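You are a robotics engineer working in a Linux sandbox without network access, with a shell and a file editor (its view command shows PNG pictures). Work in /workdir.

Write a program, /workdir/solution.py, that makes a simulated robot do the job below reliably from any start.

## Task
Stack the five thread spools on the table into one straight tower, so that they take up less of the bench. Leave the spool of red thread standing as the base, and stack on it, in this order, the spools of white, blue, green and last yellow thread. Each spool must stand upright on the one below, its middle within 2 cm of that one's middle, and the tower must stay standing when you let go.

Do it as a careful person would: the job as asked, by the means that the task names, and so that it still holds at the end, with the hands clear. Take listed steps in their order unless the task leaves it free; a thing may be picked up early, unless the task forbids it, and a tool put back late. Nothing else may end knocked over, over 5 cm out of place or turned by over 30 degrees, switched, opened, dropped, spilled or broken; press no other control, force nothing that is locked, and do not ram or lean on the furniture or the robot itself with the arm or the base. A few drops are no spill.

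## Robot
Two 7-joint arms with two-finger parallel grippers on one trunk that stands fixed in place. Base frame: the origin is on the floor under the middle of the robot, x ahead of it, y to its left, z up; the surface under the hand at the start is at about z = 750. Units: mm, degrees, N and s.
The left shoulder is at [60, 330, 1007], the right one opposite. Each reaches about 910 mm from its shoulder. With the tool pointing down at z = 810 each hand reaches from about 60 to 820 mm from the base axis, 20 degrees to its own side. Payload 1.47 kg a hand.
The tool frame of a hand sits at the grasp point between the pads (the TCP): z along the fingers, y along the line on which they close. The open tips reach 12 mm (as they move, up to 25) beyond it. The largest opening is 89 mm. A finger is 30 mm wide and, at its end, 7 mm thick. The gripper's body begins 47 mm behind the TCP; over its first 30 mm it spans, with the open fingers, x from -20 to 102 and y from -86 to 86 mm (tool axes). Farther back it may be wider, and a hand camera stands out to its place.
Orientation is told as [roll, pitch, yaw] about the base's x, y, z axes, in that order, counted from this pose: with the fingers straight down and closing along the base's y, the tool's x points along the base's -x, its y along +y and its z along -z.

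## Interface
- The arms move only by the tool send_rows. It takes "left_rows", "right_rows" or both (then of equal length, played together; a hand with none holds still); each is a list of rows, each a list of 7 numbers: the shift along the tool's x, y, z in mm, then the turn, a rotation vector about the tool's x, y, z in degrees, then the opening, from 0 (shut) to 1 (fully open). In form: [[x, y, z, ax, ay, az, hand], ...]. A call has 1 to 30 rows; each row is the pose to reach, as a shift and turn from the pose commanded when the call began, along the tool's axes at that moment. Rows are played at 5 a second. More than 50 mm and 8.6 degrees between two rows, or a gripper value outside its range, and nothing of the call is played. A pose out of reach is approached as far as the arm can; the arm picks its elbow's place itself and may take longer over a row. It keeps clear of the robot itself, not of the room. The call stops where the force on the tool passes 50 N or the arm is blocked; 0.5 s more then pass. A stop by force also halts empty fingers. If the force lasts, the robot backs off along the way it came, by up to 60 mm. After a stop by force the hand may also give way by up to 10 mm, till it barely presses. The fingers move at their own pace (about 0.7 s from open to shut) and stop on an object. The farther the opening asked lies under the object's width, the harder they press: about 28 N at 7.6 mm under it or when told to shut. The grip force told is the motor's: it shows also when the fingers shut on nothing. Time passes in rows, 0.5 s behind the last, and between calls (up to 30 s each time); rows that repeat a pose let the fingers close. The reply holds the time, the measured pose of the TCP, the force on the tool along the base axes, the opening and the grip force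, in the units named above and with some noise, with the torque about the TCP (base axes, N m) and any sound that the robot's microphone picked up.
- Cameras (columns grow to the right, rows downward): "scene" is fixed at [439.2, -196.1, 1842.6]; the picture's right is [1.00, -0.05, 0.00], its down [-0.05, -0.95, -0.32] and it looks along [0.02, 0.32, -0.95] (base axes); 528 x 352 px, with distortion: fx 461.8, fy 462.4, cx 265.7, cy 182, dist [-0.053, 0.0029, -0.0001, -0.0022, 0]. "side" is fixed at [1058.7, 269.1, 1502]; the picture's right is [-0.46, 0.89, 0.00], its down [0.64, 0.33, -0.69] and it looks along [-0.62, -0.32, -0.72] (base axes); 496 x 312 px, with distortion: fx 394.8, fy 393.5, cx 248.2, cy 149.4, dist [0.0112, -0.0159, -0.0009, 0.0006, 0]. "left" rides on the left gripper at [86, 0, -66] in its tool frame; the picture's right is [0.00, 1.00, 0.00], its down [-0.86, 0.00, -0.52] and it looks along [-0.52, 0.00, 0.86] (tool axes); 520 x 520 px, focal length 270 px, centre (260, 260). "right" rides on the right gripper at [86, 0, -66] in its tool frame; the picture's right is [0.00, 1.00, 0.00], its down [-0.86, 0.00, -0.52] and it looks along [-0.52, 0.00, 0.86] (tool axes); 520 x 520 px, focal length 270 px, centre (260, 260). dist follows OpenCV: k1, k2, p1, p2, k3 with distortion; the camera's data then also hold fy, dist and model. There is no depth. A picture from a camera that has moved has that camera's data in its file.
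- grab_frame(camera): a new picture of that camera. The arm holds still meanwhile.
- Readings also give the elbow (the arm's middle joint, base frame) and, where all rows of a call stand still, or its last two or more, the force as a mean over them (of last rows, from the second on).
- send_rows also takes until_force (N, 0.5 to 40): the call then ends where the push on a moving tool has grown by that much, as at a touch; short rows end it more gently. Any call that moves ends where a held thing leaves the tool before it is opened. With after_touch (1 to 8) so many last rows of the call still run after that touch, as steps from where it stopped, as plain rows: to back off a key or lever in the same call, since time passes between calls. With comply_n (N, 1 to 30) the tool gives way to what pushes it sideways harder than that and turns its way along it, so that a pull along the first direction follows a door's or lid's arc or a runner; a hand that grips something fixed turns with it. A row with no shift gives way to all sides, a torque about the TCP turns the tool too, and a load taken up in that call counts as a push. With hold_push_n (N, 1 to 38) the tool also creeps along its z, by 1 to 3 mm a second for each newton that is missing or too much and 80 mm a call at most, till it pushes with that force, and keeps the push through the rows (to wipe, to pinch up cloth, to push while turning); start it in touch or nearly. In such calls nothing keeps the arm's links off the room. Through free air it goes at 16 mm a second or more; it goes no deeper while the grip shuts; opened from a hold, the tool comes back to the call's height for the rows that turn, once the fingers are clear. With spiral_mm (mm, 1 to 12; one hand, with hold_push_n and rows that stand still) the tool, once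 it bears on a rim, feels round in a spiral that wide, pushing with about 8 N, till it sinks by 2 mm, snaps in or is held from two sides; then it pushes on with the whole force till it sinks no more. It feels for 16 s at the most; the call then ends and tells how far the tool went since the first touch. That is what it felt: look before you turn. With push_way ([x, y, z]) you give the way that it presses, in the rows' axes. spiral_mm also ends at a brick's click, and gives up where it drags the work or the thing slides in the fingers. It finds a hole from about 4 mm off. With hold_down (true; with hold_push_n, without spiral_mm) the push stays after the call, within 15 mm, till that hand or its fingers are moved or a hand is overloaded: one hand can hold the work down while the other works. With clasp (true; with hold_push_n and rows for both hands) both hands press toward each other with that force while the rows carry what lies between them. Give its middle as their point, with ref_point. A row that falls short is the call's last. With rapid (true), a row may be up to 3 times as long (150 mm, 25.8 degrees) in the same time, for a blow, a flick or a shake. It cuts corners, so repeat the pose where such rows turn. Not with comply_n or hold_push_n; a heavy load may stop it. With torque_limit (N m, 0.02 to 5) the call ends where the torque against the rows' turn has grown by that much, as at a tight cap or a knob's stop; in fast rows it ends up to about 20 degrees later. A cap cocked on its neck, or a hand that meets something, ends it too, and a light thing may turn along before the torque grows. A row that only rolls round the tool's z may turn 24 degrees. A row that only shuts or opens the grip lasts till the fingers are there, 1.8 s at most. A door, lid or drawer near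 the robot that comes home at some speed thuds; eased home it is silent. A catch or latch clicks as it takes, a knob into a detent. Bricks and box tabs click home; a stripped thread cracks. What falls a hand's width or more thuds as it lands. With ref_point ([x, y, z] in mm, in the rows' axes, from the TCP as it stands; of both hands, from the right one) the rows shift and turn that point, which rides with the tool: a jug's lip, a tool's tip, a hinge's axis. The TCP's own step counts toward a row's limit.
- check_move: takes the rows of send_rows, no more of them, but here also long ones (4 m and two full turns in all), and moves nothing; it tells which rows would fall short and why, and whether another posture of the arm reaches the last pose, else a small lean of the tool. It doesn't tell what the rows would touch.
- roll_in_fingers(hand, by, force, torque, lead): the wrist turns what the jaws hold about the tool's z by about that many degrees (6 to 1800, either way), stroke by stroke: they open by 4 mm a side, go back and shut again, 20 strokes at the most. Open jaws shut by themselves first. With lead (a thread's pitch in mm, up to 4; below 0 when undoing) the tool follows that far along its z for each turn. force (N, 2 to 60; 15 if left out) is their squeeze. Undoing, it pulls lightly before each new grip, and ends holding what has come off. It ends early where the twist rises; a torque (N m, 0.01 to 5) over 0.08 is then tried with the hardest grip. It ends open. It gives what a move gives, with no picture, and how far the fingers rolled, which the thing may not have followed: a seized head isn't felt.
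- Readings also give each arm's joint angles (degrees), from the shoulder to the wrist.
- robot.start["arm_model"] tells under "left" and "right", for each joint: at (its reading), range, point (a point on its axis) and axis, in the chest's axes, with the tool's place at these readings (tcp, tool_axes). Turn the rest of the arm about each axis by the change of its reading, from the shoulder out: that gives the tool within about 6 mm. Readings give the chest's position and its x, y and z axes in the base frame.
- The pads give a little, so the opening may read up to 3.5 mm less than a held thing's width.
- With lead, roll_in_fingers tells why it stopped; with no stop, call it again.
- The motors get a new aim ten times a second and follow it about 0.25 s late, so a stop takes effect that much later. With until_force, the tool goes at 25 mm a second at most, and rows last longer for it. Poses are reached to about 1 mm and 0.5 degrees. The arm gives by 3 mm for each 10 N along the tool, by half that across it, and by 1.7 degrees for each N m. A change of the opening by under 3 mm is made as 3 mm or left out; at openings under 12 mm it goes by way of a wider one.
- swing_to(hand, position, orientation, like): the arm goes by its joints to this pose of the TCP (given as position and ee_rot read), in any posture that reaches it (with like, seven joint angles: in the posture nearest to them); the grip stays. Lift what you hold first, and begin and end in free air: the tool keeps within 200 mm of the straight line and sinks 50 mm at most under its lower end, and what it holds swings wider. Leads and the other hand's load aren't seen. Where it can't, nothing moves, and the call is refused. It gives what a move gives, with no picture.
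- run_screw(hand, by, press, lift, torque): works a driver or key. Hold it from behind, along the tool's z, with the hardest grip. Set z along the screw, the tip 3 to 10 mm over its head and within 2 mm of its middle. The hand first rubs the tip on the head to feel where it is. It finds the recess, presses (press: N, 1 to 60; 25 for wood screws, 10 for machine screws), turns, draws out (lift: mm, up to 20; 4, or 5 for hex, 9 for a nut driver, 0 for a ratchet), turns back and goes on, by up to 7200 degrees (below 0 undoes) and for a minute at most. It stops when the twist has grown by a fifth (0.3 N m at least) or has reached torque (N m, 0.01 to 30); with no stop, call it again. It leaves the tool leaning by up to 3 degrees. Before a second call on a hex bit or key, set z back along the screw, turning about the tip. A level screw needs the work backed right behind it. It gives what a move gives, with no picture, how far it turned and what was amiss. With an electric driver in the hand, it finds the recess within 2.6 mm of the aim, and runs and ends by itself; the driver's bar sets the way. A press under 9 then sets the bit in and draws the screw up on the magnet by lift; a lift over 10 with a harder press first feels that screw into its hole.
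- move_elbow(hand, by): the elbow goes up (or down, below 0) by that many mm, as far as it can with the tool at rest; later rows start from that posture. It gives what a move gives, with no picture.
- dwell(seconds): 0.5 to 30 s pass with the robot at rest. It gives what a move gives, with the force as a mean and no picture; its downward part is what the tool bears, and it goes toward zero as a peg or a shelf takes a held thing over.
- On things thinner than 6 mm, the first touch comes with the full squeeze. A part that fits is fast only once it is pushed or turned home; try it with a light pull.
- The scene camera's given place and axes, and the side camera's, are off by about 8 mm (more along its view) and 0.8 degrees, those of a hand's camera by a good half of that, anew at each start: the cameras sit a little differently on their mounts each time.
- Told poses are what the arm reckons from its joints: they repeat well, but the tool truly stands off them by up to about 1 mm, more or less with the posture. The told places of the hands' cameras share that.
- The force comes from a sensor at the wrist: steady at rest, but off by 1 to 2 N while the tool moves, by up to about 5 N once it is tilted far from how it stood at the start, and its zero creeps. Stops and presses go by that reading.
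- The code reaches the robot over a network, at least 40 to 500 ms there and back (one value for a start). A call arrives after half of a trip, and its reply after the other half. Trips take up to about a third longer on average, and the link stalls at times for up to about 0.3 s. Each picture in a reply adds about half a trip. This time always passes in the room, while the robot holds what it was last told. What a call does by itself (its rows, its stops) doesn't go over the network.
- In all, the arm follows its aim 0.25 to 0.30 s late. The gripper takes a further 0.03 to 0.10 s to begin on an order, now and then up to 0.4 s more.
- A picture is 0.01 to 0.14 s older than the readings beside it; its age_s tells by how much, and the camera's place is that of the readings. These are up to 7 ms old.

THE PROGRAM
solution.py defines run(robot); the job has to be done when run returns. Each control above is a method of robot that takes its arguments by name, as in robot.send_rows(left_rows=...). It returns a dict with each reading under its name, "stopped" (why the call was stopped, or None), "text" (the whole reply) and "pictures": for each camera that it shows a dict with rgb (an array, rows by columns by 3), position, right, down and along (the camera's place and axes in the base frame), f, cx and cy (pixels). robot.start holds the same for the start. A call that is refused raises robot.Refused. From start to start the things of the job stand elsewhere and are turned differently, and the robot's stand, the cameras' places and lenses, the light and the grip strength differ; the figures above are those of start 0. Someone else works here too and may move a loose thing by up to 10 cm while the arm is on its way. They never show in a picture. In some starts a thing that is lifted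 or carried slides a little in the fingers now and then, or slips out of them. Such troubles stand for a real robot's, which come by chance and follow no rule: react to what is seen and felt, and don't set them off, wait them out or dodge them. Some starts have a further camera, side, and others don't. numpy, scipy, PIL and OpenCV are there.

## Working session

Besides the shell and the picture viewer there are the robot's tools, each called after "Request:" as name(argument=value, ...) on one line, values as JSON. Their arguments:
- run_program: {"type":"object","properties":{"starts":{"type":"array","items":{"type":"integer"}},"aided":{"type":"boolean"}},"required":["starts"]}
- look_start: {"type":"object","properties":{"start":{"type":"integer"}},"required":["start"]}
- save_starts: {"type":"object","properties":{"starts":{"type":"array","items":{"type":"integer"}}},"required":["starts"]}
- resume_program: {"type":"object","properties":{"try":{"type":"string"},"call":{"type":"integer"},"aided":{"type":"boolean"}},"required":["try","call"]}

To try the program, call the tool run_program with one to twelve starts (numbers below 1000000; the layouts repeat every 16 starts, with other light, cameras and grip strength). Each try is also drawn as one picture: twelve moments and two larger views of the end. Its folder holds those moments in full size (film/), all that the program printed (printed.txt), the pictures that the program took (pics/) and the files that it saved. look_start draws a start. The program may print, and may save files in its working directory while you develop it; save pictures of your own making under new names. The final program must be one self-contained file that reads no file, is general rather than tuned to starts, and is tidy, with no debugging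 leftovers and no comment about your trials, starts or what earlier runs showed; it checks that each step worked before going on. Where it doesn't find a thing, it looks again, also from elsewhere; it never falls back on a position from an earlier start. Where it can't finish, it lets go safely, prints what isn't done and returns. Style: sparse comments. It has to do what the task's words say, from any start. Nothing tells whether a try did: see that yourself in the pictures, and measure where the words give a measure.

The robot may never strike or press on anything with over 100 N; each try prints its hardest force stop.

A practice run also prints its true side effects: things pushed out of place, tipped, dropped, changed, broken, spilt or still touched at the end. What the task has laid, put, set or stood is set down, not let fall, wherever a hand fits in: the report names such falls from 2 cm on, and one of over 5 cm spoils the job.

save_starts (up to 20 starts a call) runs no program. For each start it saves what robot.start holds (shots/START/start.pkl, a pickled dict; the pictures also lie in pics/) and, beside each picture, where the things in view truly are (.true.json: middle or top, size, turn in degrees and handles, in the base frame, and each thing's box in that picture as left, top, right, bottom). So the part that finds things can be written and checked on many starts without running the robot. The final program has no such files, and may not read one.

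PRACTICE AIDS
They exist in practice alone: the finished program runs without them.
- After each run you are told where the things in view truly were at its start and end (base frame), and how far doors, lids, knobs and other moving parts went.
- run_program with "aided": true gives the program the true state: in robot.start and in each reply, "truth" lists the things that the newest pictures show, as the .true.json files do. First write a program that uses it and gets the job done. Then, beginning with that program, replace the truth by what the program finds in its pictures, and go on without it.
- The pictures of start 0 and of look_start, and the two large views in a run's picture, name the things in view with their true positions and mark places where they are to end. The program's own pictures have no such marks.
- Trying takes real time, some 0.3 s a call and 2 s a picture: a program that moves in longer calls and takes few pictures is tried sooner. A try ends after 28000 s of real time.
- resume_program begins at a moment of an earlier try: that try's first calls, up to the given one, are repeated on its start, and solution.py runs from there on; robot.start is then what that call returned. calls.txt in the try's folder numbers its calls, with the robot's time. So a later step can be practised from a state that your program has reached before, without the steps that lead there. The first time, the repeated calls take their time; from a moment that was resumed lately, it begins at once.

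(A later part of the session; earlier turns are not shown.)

```bash
cd /workdir; ls; ls dev runs; cat dev/aided.py
```

```text
an.py
dev
mont.py
mp.py
pics
runs
shots
solution.py
start0
dev:
aided.py
j.py
shape.py
summ.sh

runs:
002_start4
003_start6
004_start0
004_start1
004_start2
004_start3
005_start0
006_start4
006_start5
006_start6
006_start7
006_start8
006_start9
007_start10
007_start11
007_start12
007_start13
007_start14
007_start15
007_start5
007_start8
import pickle
import numpy as np
from scipy.spatial.transform import Rotation
np.set_printoptions(precision=1,suppress=True,linewidth=200)
TABLE=750.; RADIUS=14.; HEIGHT=43.
SHOULDER={'left':np.array([60,330,1007.]),'right':np.array([60,-330,1007.])}
DOWN=np.diag([-1.,1,-1])
UP=np.array([0,0,1.])
def orient(h,t):
    return Rotation.from_euler('ZY',[h,-t],degrees=True).as_matrix()@np.diag([1.,-1,-1])
def ahead(h): return np.array([np.cos(np.radians(h)),np.sin(np.radians(h)),0])
def box(x,y,z,step=7):
    g=np.meshgrid(*[np.linspace(a,b,int(np.ceil((b-a)/step))+1) for a,b in(x,y,z)],indexing='ij')
    m=np.ones(g[0].shape,bool); m[1:-1,1:-1,1:-1]=False
    return np.stack([a[m] for a in g],1)
def hand_points(w):
    w=w/2
    half=np.vstack([box((-15,15),(w,w+8),(14,24)),box((-15,15),(w,w+14),(-17,14)),box((-15,15),(w,w+32),(-34,-17)),box((-15,15),(w,w+50),(-75,-34),10),
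        box((-28,28),(0,55),(-100,-44),11),box((74,112),(0,16),(-102,-65),11),box((-58,-30),(0,16),(-120,-82),11),box((38,74),(0,6),(-125,-90),11),box((-38,38),(0,54),(-180,-100),14),box((-40,40),(0,40),(-290,-180),16)])
    return np.vstack([half,half*[1,-1,1]])
HP=hand_points(44)
def wrist(side,pose):
    R=orient(*pose[3:]); z=R[:,2]; j=pose[:3]-247*z; d=SHOULDER[side]-j; u=d-z*(d@z)
    return j+76*u/np.linalg.norm(u)
def spare(side,pose): return 648.8-np.linalg.norm(wrist(side,pose)-SHOULDER[side])
def clearance(side,pose,cyl):
    R=orient(*pose[3:]); P=pose[:3]+HP@R.T; r=np.zeros(len(P))
    w=wrist(side,pose); F=w+np.linspace(0,.5,8)[:,None]*(SHOULDER[side]+[0,0,150]-w)
    P=np.vstack([P,F]); r=np.r_[r,np.full(8,65.)]
    best=99
    for x,y,top,rad in cyl:
        a=np.hypot(P[:,0]-x,P[:,1]-y)-rad; b=P[:,2]-top
        best=min(best,(np.hypot(np.maximum(a,0),np.maximum(b,0))+np.minimum(np.maximum(a,b),0)-r).min())
    return best
def radial(side,p): d=p[:2]-SHOULDER[side][:2]; return np.degrees(np.arctan2(d[1],d[0]))
LOG=[]
class Arm:
    def __init__(s,robot,side): s.robot=robot; s.side=side; s.g=89.; s.r=robot.start
    def read(s,k): return np.array(s.r[f'{s.side}_{k}'])
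    def home(s):
        s.park=np.array([380,np.sign(SHOULDER[s.side][1])*360,1070,0,15.])
        e=Rotation.from_matrix(orient(*s.park[3:])@DOWN).as_euler('xyz',degrees=True)
        s.r=s.robot.swing_to(hand=s.side,position=list(s.park[:3]),orientation=list(e),like=[0,-20,0,100,0,70,0]); s.pose=s.park.copy()
        print(s.side,'home',s.read('joint angles'))
    def swing(s,p):
        p=np.array(p,float); sg=np.sign(SHOULDER[s.side][1]); r=radial(s.side,p)
        e=Rotation.from_matrix(orient(*p[3:])@DOWN).as_euler('xyz',degrees=True)
        s.r=s.robot.swing_to(hand=s.side,position=list(p[:3]),orientation=list(e),like=[-sg*r,20,0,100,0,60-p[4],sg*(p[3]-r)]); s.pose=p
        print('  swing',s.side,s.r['time_s'],p,s.read('joint angles'),s.read('position')-p[:3])
    def move(s,*goals,g=None,step=40,hold=1,**k):
        if g is not None: s.g=g
        path=[];a=s.pose
        for b in goals:
            b=np.array(b,float); d=b-a
            n=int(max(1,np.ceil(np.linalg.norm(d[:3])/step),np.ceil(np.hypot(*d[3:])/8)))
            path+=[a+d*i/n for i in range(1,n+1)]; a=b
        path+=[a]*hold
        for i in range(0,len(path),30):
            R=orient(*s.pose[3:]); part=path[i:i+30]
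            rows=[[*map(float,R.T@(p[:3]-s.pose[:3])),*map(float,Rotation.from_matrix(R.T@orient(*p[3:])).as_rotvec(degrees=True)),s.g/89] for p in part]
            s.r=s.robot.send_rows(**{s.side+'_rows':rows},**k)
            p=s.read('position')
            if s.r['stopped']:
                d=part[-1]-s.pose; t=np.clip((p-s.pose[:3])@d[:3]/(d[:3]@d[:3]+1e-9),0,1); s.pose=s.pose+t*d
                if 'now the me' in s.r['stopped']: s.pose[:3]=p
                print('  stopped',s.r['stopped'][:150],p,s.read('wrist_force'),s.read('opening'),[ (k,v) for k,v in s.r.items() if 'sound' in k or 'hear' in k]); return False
            s.pose=part[-1]
            if np.linalg.norm(p-s.pose[:3])>2.5 and i+30>=len(path): print('  OFF',p-s.pose[:3],s.r['text'])
            ex=[l for l in s.r['text'].split('\n') if not l.startswith(('left','right','chest','time_s'))]
            if ex: print('  text',ex)
        return True
    def look(s,tag):
        r=s.robot.grab_frame(camera=s.side); T=[t for t in r['truth'] if t['name']=='thread spool'][:5]
        LOG.append(dict(tag=tag,side=s.side,pose=s.pose.copy(),pic=r['pictures'][s.side],truth=r['truth'],read={k:v for k,v in s.r.items() if k not in('pictures','truth')}))
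        print(tag,s.r['time_s'],s.side,s.pose,s.read('opening'),s.read('finger_force'),[(t['centre'],t['tilt']) for t in T])
        return T
def run(robot):
    try: job(robot)
    finally: pickle.dump(dict(log=LOG,start=robot.start),open('log.pkl','wb'))
def job(robot):
    arms={k:Arm(robot,k) for k in SHOULDER}
    for a in arms.values(): a.home()
    for k,a in arms.items():
        sg=np.sign(SHOULDER[k][1])
        for p in ([520,sg*170,1060,0,30],[640,sg*40,1040,-sg*10,35],[600,sg*200,1000,-sg*70,20],[580,-sg*20,1000,sg*45,45]):
            a.swing(p); T=a.look('survey')
        a.swing(a.park)
    cur=None
    def pos(T): return [np.array(t['centre']) for t in T]
    level=1; tries=0
    while level<5 and tries<12:
        tries+=1
        i=[1,0,2,3,4][level]
        S=pos(T); 
        if T[i]['tilt']%180>10 and T[i]['tilt']%180<170 or len(T)<5:
            print('LYING')
            a=cur
            a.move([*a.pose[:2],1000,*a.pose[3:]],g=89)
            for dx,dy,h,t,z in((-60,0,0,30,1000),(-20,40,-40,20,950),(-40,-40,40,40,920),(0,0,0,0,900)):
                a.swing([S[i][0]+dx,S[i][1]+dy,z+20*level+40,radial(a.side,S[i])+h,t]); a.look('lying')
            return
        base=pos(T)[[1,0,2,3,4][level-1]]
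        B=[t for t in robot.start['truth'] if t['name']=='spares box lid']+[t for l in LOG for t in l['truth'] if t['name']=='spares box lid']
        bc=[]
        if B:
            c=np.array(B[0]['centre']); u=np.array([-.93,.36]); v=np.array([.36,.93])
            bc=[(*(c[:2]+u*p+v*q),900,15) for p in(-70,-45,-20,20,45,70) for q in (-85,-60,-30,0)]
        def cyl(skip): return [(p[0],p[1],p[2]+21.5,14) for j,p in enumerate(S) if j not in skip]+bc
        def best(side,p,z,tilt,c):
            out=(-1e9,None)
            for dh in range(-120,121,15):
                q=np.array([p[0],p[1],z,radial(side,p)+dh,tilt])
                if min(spare(side,q),spare(side,q+[0,0,60,0,0]))<8: continue
                sc=min(clearance(side,q,c),22)-abs(dh)*.04
                if sc>out[0]: out=(sc,q)
            return out
        def plan(dst,z):
            opts=[]
            for side in arms:
                for tilt in(0,10,20,30,40,48):
                    s1,q1=best(side,S[i],TABLE+34,tilt,cyl([i]))
                    if q1 is None: continue
                    s2,q2=best(side,dst,z+34,tilt,[c for c in cyl([i]) if np.hypot(c[0]-dst[0],c[1]-dst[1])>10])
                    if q2 is not None: opts.append((min(s1,s2)-tilt*.25+(cur is arms[side]),side,q1,q2))
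            return max(opts,key=lambda o:o[0]) if opts else None
        o=plan(base,TABLE+HEIGHT*level); staged=False
        if o is None or o[0]<8:
            print('staging',o)
            c=[np.array([x,y,771.]) for x in(620,660,700) for y in range(-100,101,25)]
            dst=max(c,key=lambda p:min(np.linalg.norm((p-s)[:2]) for s in S)); o=plan(dst,TABLE); staged=True
        print('plan',level,o)
        _,side,q1,q2=o; a=arms[side]
        if cur is not None and cur is not a: cur.move([*cur.pose[:2],1030,*cur.pose[3:]]); cur.swing(cur.park)
        cur=a; hi=max(TABLE+HEIGHT*level+95,995)
        a.move([*a.pose[:2],max(hi,a.pose[2]),*a.pose[3:]],g=44); a.swing([*(q1[:3]-30*ahead(q1[3]))[:2],hi,*q1[3:]])
        T=a.look('high')
        if np.linalg.norm(pos(T)[i]-S[i])>2: print('MOVED'); continue
        a.move(q1+[0,0,55,0,0]); T=a.look('pre')
        if np.linalg.norm(pos(T)[i]-S[i])>2: print('MOVED'); continue
        a.move(q1,step=15); T=a.look('around')
        if np.linalg.norm(pos(T)[i]-S[i])>2: print('MOVED'); a.move(q1+[0,0,55,0,0]); continue
        a.move(q1,g=0); T=a.look('gripped')
        ok=a.move(q1+[0,0,62,0,0],step=15); T=a.look('lifted')
        pre=q2+np.r_[-36*ahead(q2[3])+18*UP,0,0]
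        z=max(pre[2],a.pose[2])
        if ok and a.read('opening')>20: w=a.pose-pre; w*=min(1,100/np.hypot(*w[:2])); w+=pre; ok=a.move([*w[:2],a.pose[2],*w[3:]],[*w[:2],z,*w[3:]],[*pre[:2],z,*pre[3:]],pre,step=25); T=a.look('preplace')
        if not ok or a.read('opening')<20:
            print('DROPPED'); a.move([*a.pose[:2],hi,*a.pose[3:]],g=44,hold=5); T=a.look('dropped'); continue
        if not staged: q2[:2]=pos(T)[[1,0,2,3,4][level-1]][:2]
        off=pos(T)[i]+[0,0,12.7]-a.read('position'); print('  in hand',off,T[i]['tilt'])
        q2[:3]-=off*(np.abs(off)>2.5)
        a.move(q2+[0,0,18,0,0],q2+[0,0,6,0,0],step=12); T=a.look('above')
        a.move(q2+[0,0,-5,0,0],step=1,until_force=2,hold=0); T=a.look('touch')
        a.move(a.pose,g=44,hold=2)
        a.move(a.pose+[0,0,55,0,0],step=14); T=a.look('after')
        if not staged and abs(pos(T)[i][2]-771-HEIGHT*level)<4: level+=1
    a.move([*(a.pose[:3]-120*ahead(a.pose[3]))[:2],1030,a.pose[3],30]); a.look('final')
    a.move([*(a.pose[:3]-70*ahead(a.pose[3]))[:2],980,a.pose[3],55]); a.look('final')
    a.move([*a.pose[:2],1060,*a.pose[3:]]); a.swing(a.park)
```

```bash
cd /workdir; cat mp.py; cat mont.py; python3 - <<'E'
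import pickle,numpy as np
L=pickle.load(open('runs/007_start10/log.pkl','rb'))
print(L['start'].keys())
for i,l in enumerate(L['log']): print(i,l['tag'],l['side'],np.round(l['pose']))
print({k:(v if k!='rgb' else v.shape) for k,v in L['log'][0]['pic'].items()})
print({k:(v if k!='rgb' else v.shape) for k,v in L['start']['pictures']['scene'].items()})
for t in L['log'][0]['truth']: print(t)
E
ls runs/007_start10 runs/007_start10/pics | head -40
```

```text
import sys,cv2,numpy as np
out=sys.argv[1]; n=int(sys.argv[2]); sc=float(sys.argv[3]); ims=[]
for f in sys.argv[4:]:
    im=cv2.imread(f); c=np.zeros((520,528,3),np.uint8); h,w=min(520,im.shape[0]),min(528,im.shape[1]); c[:h,:w]=im[:h,:w]
    c=cv2.resize(c,None,fx=sc,fy=sc,interpolation=cv2.INTER_AREA)
    cv2.putText(c,f.split('/')[-1][:-4],(5,15),0,.5,(0,255,255),1); ims.append(c)
while len(ims)%n: ims.append(ims[0]*0)
cv2.imwrite(out,np.vstack([np.hstack(ims[k:k+n]) for k in range(0,len(ims),n)]))
import pickle,sys,numpy as np,cv2
cam=sys.argv[1]; ids=list(map(int,sys.argv[3:]))
ims=[]
for i in ids:
    s=pickle.load(open(f'shots/{i}/start.pkl','rb'))
    if cam not in s['pictures']: continue
    im=s['pictures'][cam]['rgb'][:,:,::-1].copy()
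    c=np.zeros((520 if cam in('left','right') else 400,620 if cam not in('left','right') else 520,3),np.uint8); h,w=min(im.shape[0],c.shape[0]),min(im.shape[1],c.shape[1]); c[:h,:w]=im[:h,:w]
    cv2.putText(c,str(i),(5,20),0,.7,(0,255,255),2); ims.append(c)
while len(ims)%3: ims.append(ims[0]*0)
cv2.imwrite(sys.argv[2],np.vstack([np.hstack(ims[k:k+3]) for k in range(0,len(ims),3)]))
dict_keys(['stopped', 'text', 'time_s', 'left_position', 'left_ee_rot', 'left_wrist_force', 'left_wrist_torque', 'left_opening', 'left_finger_force', 'left_joint angles', 'left_elbow', 'right_position', 'right_ee_rot', 'right_wrist_force', 'right_wrist_torque', 'right_opening', 'right_finger_force', 'right_joint angles', 'right_elbow', 'chest position', 'chest axes', 'truth', 'pictures', 'arm_model'])
0 survey left [ 520.  170. 1060.    0.   30.]
1 survey left [ 640.   40. 1040.  -10.   35.]
2 survey left [ 600.  200. 1000.  -70.   20.]
3 survey left [ 580.  -20. 1000.   45.   45.]
4 survey right [ 520. -170. 1060.    0.   30.]
5 survey right [ 640.  -40. 1040.   10.   35.]
6 survey right [ 600. -200. 1000.   70.   20.]
7 survey right [ 580.   20. 1000.  -45.   45.]
8 high left [809. 190. 995. -42.  30.]
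9 pre left [831. 170. 839. -42.  30.]
10 around left [831. 170. 784. -42.  30.]
11 gripped left [831. 170. 784. -42.  30.]
12 lifted left [831. 170. 846. -42.  30.]
13 preplace left [667.  88. 802. -22.  30.]
14 above left [700.  75. 790. -22.  30.]
15 touch left [700.  75. 784. -22.  30.]
16 after left [700.  75. 839. -22.  30.]
17 high left [673.  87. 995. -22.  10.]
18 pre left [701.  76. 839. -22.  10.]
19 high right [604.  32. 995.  65.   0.]
20 pre right [617.  59. 839.  65.   0.]
21 around right [617.  59. 784.  65.   0.]
22 gripped right [617.  59. 784.  65.   0.]
23 lifted right [617.  59. 846.  65.   0.]
24 preplace right [ 575. -126.  845.   22.    0.]
25 above right [ 608. -113.  833.   22.    0.]
26 touch right [ 608. -113.  827.   22.    0.]
27 after right [ 608. -113.  882.   22.    0.]
28 high left [778. 113. 995. -17.  20.]
29 pre left [807. 104. 839. -17.  20.]
30 around left [807. 104. 784. -17.  20.]
31 gripped left [807. 104. 784. -17.  20.]
32 lifted left [807. 104. 846. -17.  20.]
33 preplace left [581. -91. 888. -39.  20.]
34 above left [ 609. -114.  876.  -39.   20.]
35 touch left [ 609. -114.  870.  -39.   20.]
36 after left [ 609. -114.  925.  -39.   20.]
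37 high right [581.  -8. 995.  32.   0.]
38 pre right [607.   8. 839.  32.   0.]
39 around right [607.   8. 784.  32.   0.]
40 gripped right [607.   8. 784.  32.   0.]
41 lifted right [607.   8. 846.  32.   0.]
42 preplace right [ 575. -127.  931.   21.    0.]
43 above right [ 609. -114.  919.   21.    0.]
44 touch right [ 609. -114.  913.   21.    0.]
45 after right [ 609. -114.  968.   21.    0.]
46 high left [ 612.  202. 1017.  -13.   10.]
47 pre left [641. 195. 839. -13.  10.]
48 around left [641. 195. 784. -13.  10.]
49 gripped left [641. 195. 784. -13.  10.]
50 lifted left [641. 195. 846. -13.  10.]
51 preplace left [581. -92. 974. -39.  10.]
52 above left [ 609. -115.  962.  -39.   10.]
53 touch left [ 609. -115.  956.  -39.   10.]
54 after left [ 609. -115. 1011.  -39.   10.]
55 final left [ 516.  -39. 1030.  -39.   30.]
56 final left [461.   5. 980. -39.  55.]
{'position': array([ 561.6,  169.2, 1160.2]), 'right': array([ 0.0038, -1.    ,  0.0025]), 'down': array([-0.9998, -0.0038,  0.0193]), 'along': array([-0.0193, -0.0026, -0.9998]), 'f': 269.6, 'cx': 260.0, 'cy': 260.0, 'age_s': 0.027, 'rgb': (520, 520, 3)}
{'position': array([ 859.7,  237.6, 1636.7]), 'right': array([-0.6404,  0.768 ,  0.    ]), 'down': array([ 0.7063,  0.5889, -0.3929]), 'along': array([-0.3017, -0.2516, -0.9196]), 'f': 402.1, 'cx': 265.7, 'cy': 182.0, 'fy': 402.6, 'dist': array([-0.053 ,  0.0029, -0.0001, -0.0022,  0.    ]), 'model': 'radial', 'age_s': 0.052, 'rgb': (352, 528, 3)}
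{'name': 'thread spool', 'centre': [831.0, 170.0, 771.0], 'size': [28.0, 28.0, 43.0], 'yaw': 175.0, 'tilt': 0, 'foot_top_z': [750.0, 793.0]}
{'name': 'thread spool', 'centre': [608.0, -113.0, 771.0], 'size': [28.0, 28.0, 43.0], 'yaw': -98.0, 'tilt': 0, 'foot_top_z': [750.0, 793.0]}
{'name': 'thread spool', 'centre': [807.0, 104.0, 771.0], 'size': [28.0, 28.0, 43.0], 'yaw': -126.0, 'tilt': 0, 'foot_top_z': [750.0, 793.0]}
{'name': 'thread spool', 'centre': [607.0, 8.0, 771.0], 'size': [28.0, 28.0, 43.0], 'yaw': -125.0, 'tilt': 0, 'foot_top_z': [750.0, 793.0]}
{'name': 'thread spool', 'centre': [641.0, 195.0, 771.0], 'size': [28.0, 28.0, 43.0], 'yaw': 109.0, 'tilt': 0, 'foot_top_z': [750.0, 793.0]}
runs/007_start10:
calls.txt
film
film.png
log.pkl
pics
printed.txt
solution.py

runs/007_start10/pics:
000_left.json
000_left.png
000_right.json
000_right.png
000_scene.json
000_scene.png
000_side.json
000_side.png
005_left.json
005_left.png
007_left.json
007_left.png
010_left.json
010_left.png
012_left.json
012_left.png
016_right.json
016_right.png
019_right.json
019_right.png
022_right.json
022_right.png
024_right.json
024_right.png
030_left.json
030_left.png
033_left.json
033_left.png
035_left.json
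035_left.png
```

```bash
cd /workdir; cat > dev/data.py <<'E'
import pickle,glob,numpy as np
RUNS=sorted(glob.glob('/workdir/runs/00[467]_start*/log.pkl'))
def load(p): return pickle.load(open(p,'rb'))
def spools(tr): return [t for t in tr if t['name']=='thread spool'][:5]
E
cat > dev/mlog.py <<'E'
import sys,cv2,numpy as np
sys.path.insert(0,'/workdir/dev')
from data import *
# usage: out ncols scale run:idx,idx ...
out=sys.argv[1]; n=int(sys.argv[2]); sc=float(sys.argv[3]); ims=[]
for a in sys.argv[4:]:
    r,ii=a.split(':'); L=load(f'/workdir/runs/{r}/log.pkl')['log']
    for i in ii.split(','):
        l=L[int(i)]; c=cv2.resize(l['pic']['rgb'][:,:,::-1].copy(),None,fx=sc,fy=sc,interpolation=cv2.INTER_AREA)
        cv2.putText(c,f"{r[4:]} {i} {l['tag']}",(5,15),0,.5,(0,255,255),1); ims.append(c)
while len(ims)%n: ims.append(ims[0]*0)
cv2.imwrite(out,np.vstack([np.hstack(ims[k:k+n]) for k in range(0,len(ims),n)]))
E
python3 dev/mlog.py pics/a.png 4 .9 007_start10:0,1,2,3,37,38,39,40,41,42,43,45
```

```text
(no output)
```

View /workdir/pics/a.png

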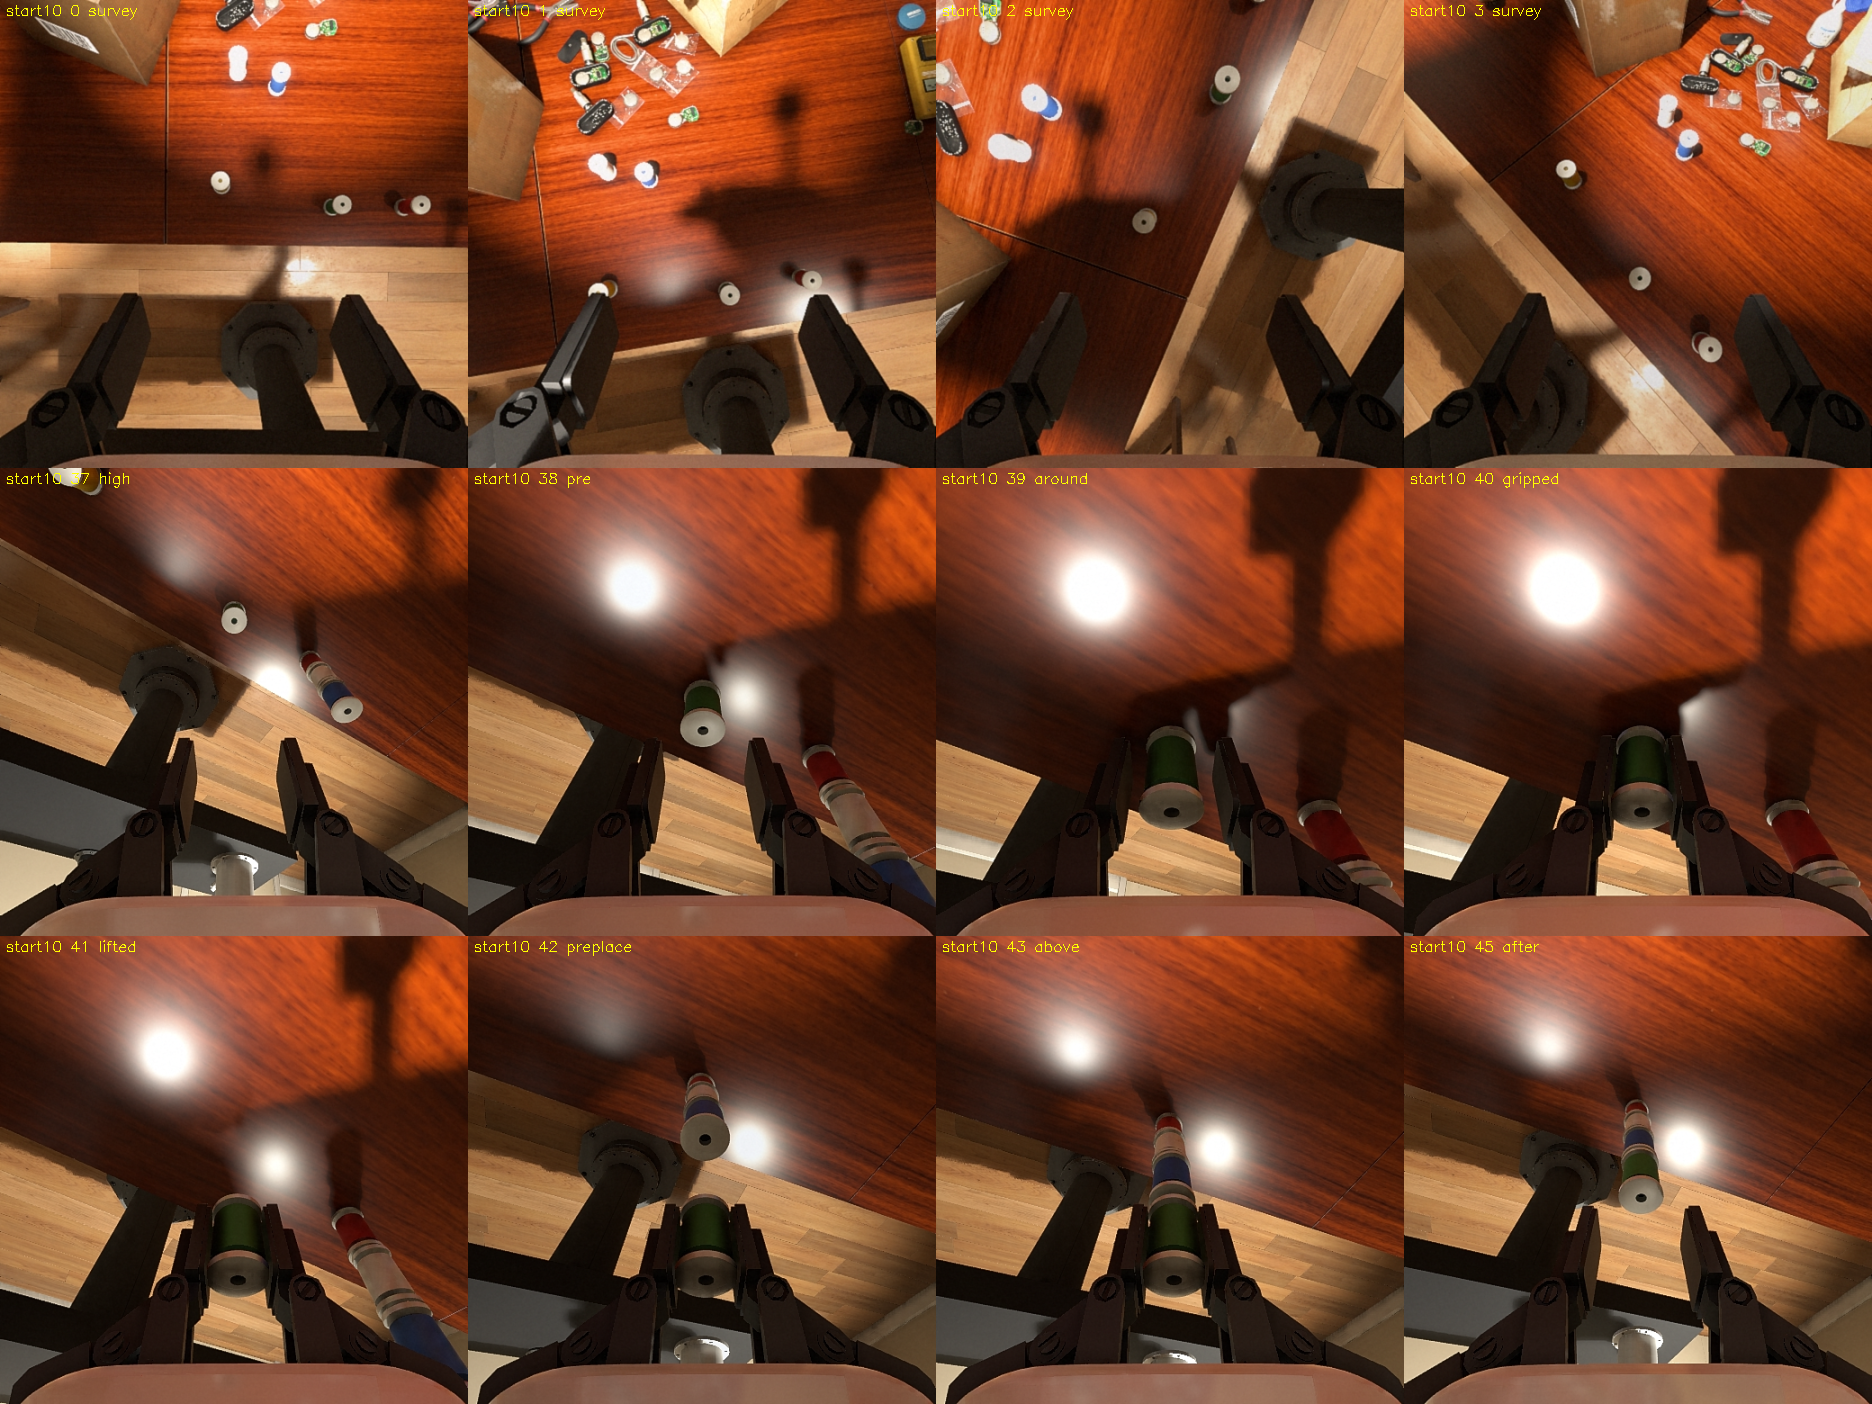

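```bash
cd /workdir; python3 - <<'E'
import sys; sys.path.insert(0,'dev')
from data import *
for p in RUNS:
    L=load(p)['log']
    x=[(i,l['tag']) for i,l in enumerate(L) if l['tag'] in('lying','dropped')]
    if x: print(p,x,[(t['centre'],t['tilt'],t['yaw']) for t in spools(L[x[-1][0]]['truth'])])
E
cat runs/006_start5/printed.txt | tail -30 | cut -c1-260
```

```text
/workdir/runs/004_start2/log.pkl [(42, 'dropped'), (51, 'dropped'), (57, 'dropped'), (63, 'dropped'), (69, 'dropped'), (75, 'dropped'), (81, 'dropped')] [([233.0, 10.0, 56.0], 78, 77.0), ([587.0, -124.0, 771.0], 0, 53.0), ([1.0, -174.0, 60.0], 90, -12.0), ([618.0, -185.0, 764.0], 90, -149.0), ([616.0, -122.0, 771.0], 0, 137.0)]
/workdir/runs/004_start3/log.pkl [(13, 'dropped')] [([667.0, -171.0, 771.0], 0, 150.0), ([745.0, -21.0, 771.0], 0, -160.0), ([462.0, 109.0, 771.0], 0, -99.0), ([568.0, -55.0, 771.0], 0, -104.0), ([627.0, -101.0, 771.0], 0, 44.0)]
/workdir/runs/006_start5/log.pkl [(41, 'dropped'), (42, 'lying'), (43, 'lying'), (44, 'lying'), (45, 'lying')] [([560.0, 213.0, 814.0], 0, 21.0), ([560.0, 213.0, 771.0], 0, -132.0), ([560.0, 214.0, 857.0], 0, -105.0), ([560.0, 214.0, 900.0], 0, -148.0), ([618.0, -144.0, 764.0], 90, -88.0)]
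/workdir/runs/006_start6/log.pkl [(40, 'dropped'), (46, 'dropped'), (52, 'dropped'), (58, 'dropped'), (64, 'dropped'), (70, 'dropped'), (76, 'dropped'), (85, 'dropped')] [([692.0, 215.0, 814.0], 0, -68.0), ([692.0, 215.0, 771.0], 0, -64.0), ([693.0, 215.0, 857.0], 0, -35.0), ([622.0, 161.0, 771.0], 0, -174.0), ([801.0, 22.0, 771.0], 0, 154.0)]
/workdir/runs/006_start8/log.pkl [(31, 'dropped'), (32, 'lying'), (33, 'lying'), (34, 'lying'), (35, 'lying')] [([635.0, -176.0, 814.0], 0, 110.0), ([635.0, -176.0, 771.0], 0, -79.0), ([635.0, -176.0, 857.0], 0, 67.0), ([585.0, 1.0, 764.0], 90, -56.0), ([585.0, -36.0, 771.0], 0, -114.0)]
/workdir/runs/006_start9/log.pkl [(26, 'lying'), (27, 'lying'), (28, 'lying'), (29, 'lying')] [([596.0, -118.0, 814.0], 0, -14.0), ([598.0, -119.0, 771.0], 0, -104.0), ([587.0, -79.0, 764.0], 90, 50.0), ([674.0, 140.0, 771.0], 0, -140.0), ([694.0, 14.0, 771.0], 0, 136.0)]
/workdir/runs/007_start11/log.pkl [(25, 'dropped')] [([692.0, 103.0, 814.0], 0, 162.0), ([691.0, 103.0, 771.0], 0, -7.0), ([722.0, -28.0, 771.0], 0, 105.0), ([587.0, 170.0, 771.0], 0, -120.0), ([729.0, 23.0, 771.0], 0, 51.0)]
right_wrist_torque: [-0.03, 0.0, 0.0]
right_opening: 88.9
right_finger_force: 0.0
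right_joint angles: [95.3, -31.8, -80.1, 130.2, -7.1, 26.0, -41.9]
right_elbow: [125.0, -471.1, 1261.0]
right joints allow a turn about the tool's z of: [250.0, -170.0]
chest position: [-0.1, -0.1, 1006.9]
chest axes: [[1.0, 0.0, 0.0], [0.0, 1.0, 0.0], [0.0, 0.0, 1.0]]
lying 127.4 right [ 578.  -184.  1000.    58.4   40. ] 88.9 0.0 [([560.0, 213.0, 814.0], 0), ([560.0, 213.0, 771.0], 0), ([560.0, 214.0, 857.0], 0), ([560.0, 214.0, 900.0], 0), ([618.0, -144.0, 764.0], 90)]
  OFF [-2.   8.4 -0.8] time_s: 129.9
left_position: [379.8, 360.1, 1070.1]
left_ee_rot: [-0.2, 15.0, 180.0]
left_wrist_force: [0.2, 0.3, -0.1]
left_wrist_torque: [-0.04, 0.02, -0.03]
left_opening: 44.0
left_finger_force: 0.1
left_joint angles: [49.7, -57.9, -33.8, 138.5, -35.5, 80.9, 28.3]
left_elbow: [-63.0, 521.0, 1199.1]
right_position: [616.0, -135.6, 979.2]
right_ee_rot: [-0.1, 0.1, -164.5]
right_wrist_force: [0.4, 0.2, 0.1]
right_wrist_torque: [-0.03, 0.05, -0.01]
right_opening: 88.9
right_finger_force: 0.0
right_joint angles: [160.6, -32.3, -127.5, 83.8, -25.9, 76.4, 19.4]
right_elbow: [246.8, -352.0, 1238.0]
right joints allow a turn about the tool's z of: [160.0, -210.0]
chest position: [-0.1, -0.1, 1006.9]
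chest axes: [[1.0, 0.0001, 0.0], [-0.0001, 1.0, 0.0], [0.0, 0.0, 1.0]]
lying 129.9 right [ 618.  -144.   980.    18.4    0. ] 88.9 0.0 [([560.0, 213.0, 814.0], 0), ([560.0, 213.0, 771.0], 0), ([560.0, 214.0, 857.0], 0), ([560.0, 214.0, 900.0], 0), ([618.0, -144.0, 764.0], 90)]
```

```bash
cd /workdir; python3 dev/mlog.py pics/a.png 4 .9 006_start5:41,42,44,45 006_start8:30,32,34,35 006_start9:26,28,29 004_start2:57; python3 - <<'E'
import sys; sys.path.insert(0,'dev')
from data import *
import cv2
ims=[]
for r,idx in(('007_start10',[11,30,39,48]),('007_start12',None),('007_start14',None)):
    L=load(f'runs/{r}/log.pkl')['log']
    idx=idx or [i for i,l in enumerate(L) if l['tag']=='around'][:4]
    ims.append(np.hstack([cv2.resize(L[i]['pic']['rgb'][270:430,180:340,::-1],None,fx=2.8,fy=2.8,interpolation=cv2.INTER_CUBIC) for i in idx]))
cv2.imwrite('pics/b.png',np.vstack(ims))
E
```

```text
(no output)
```

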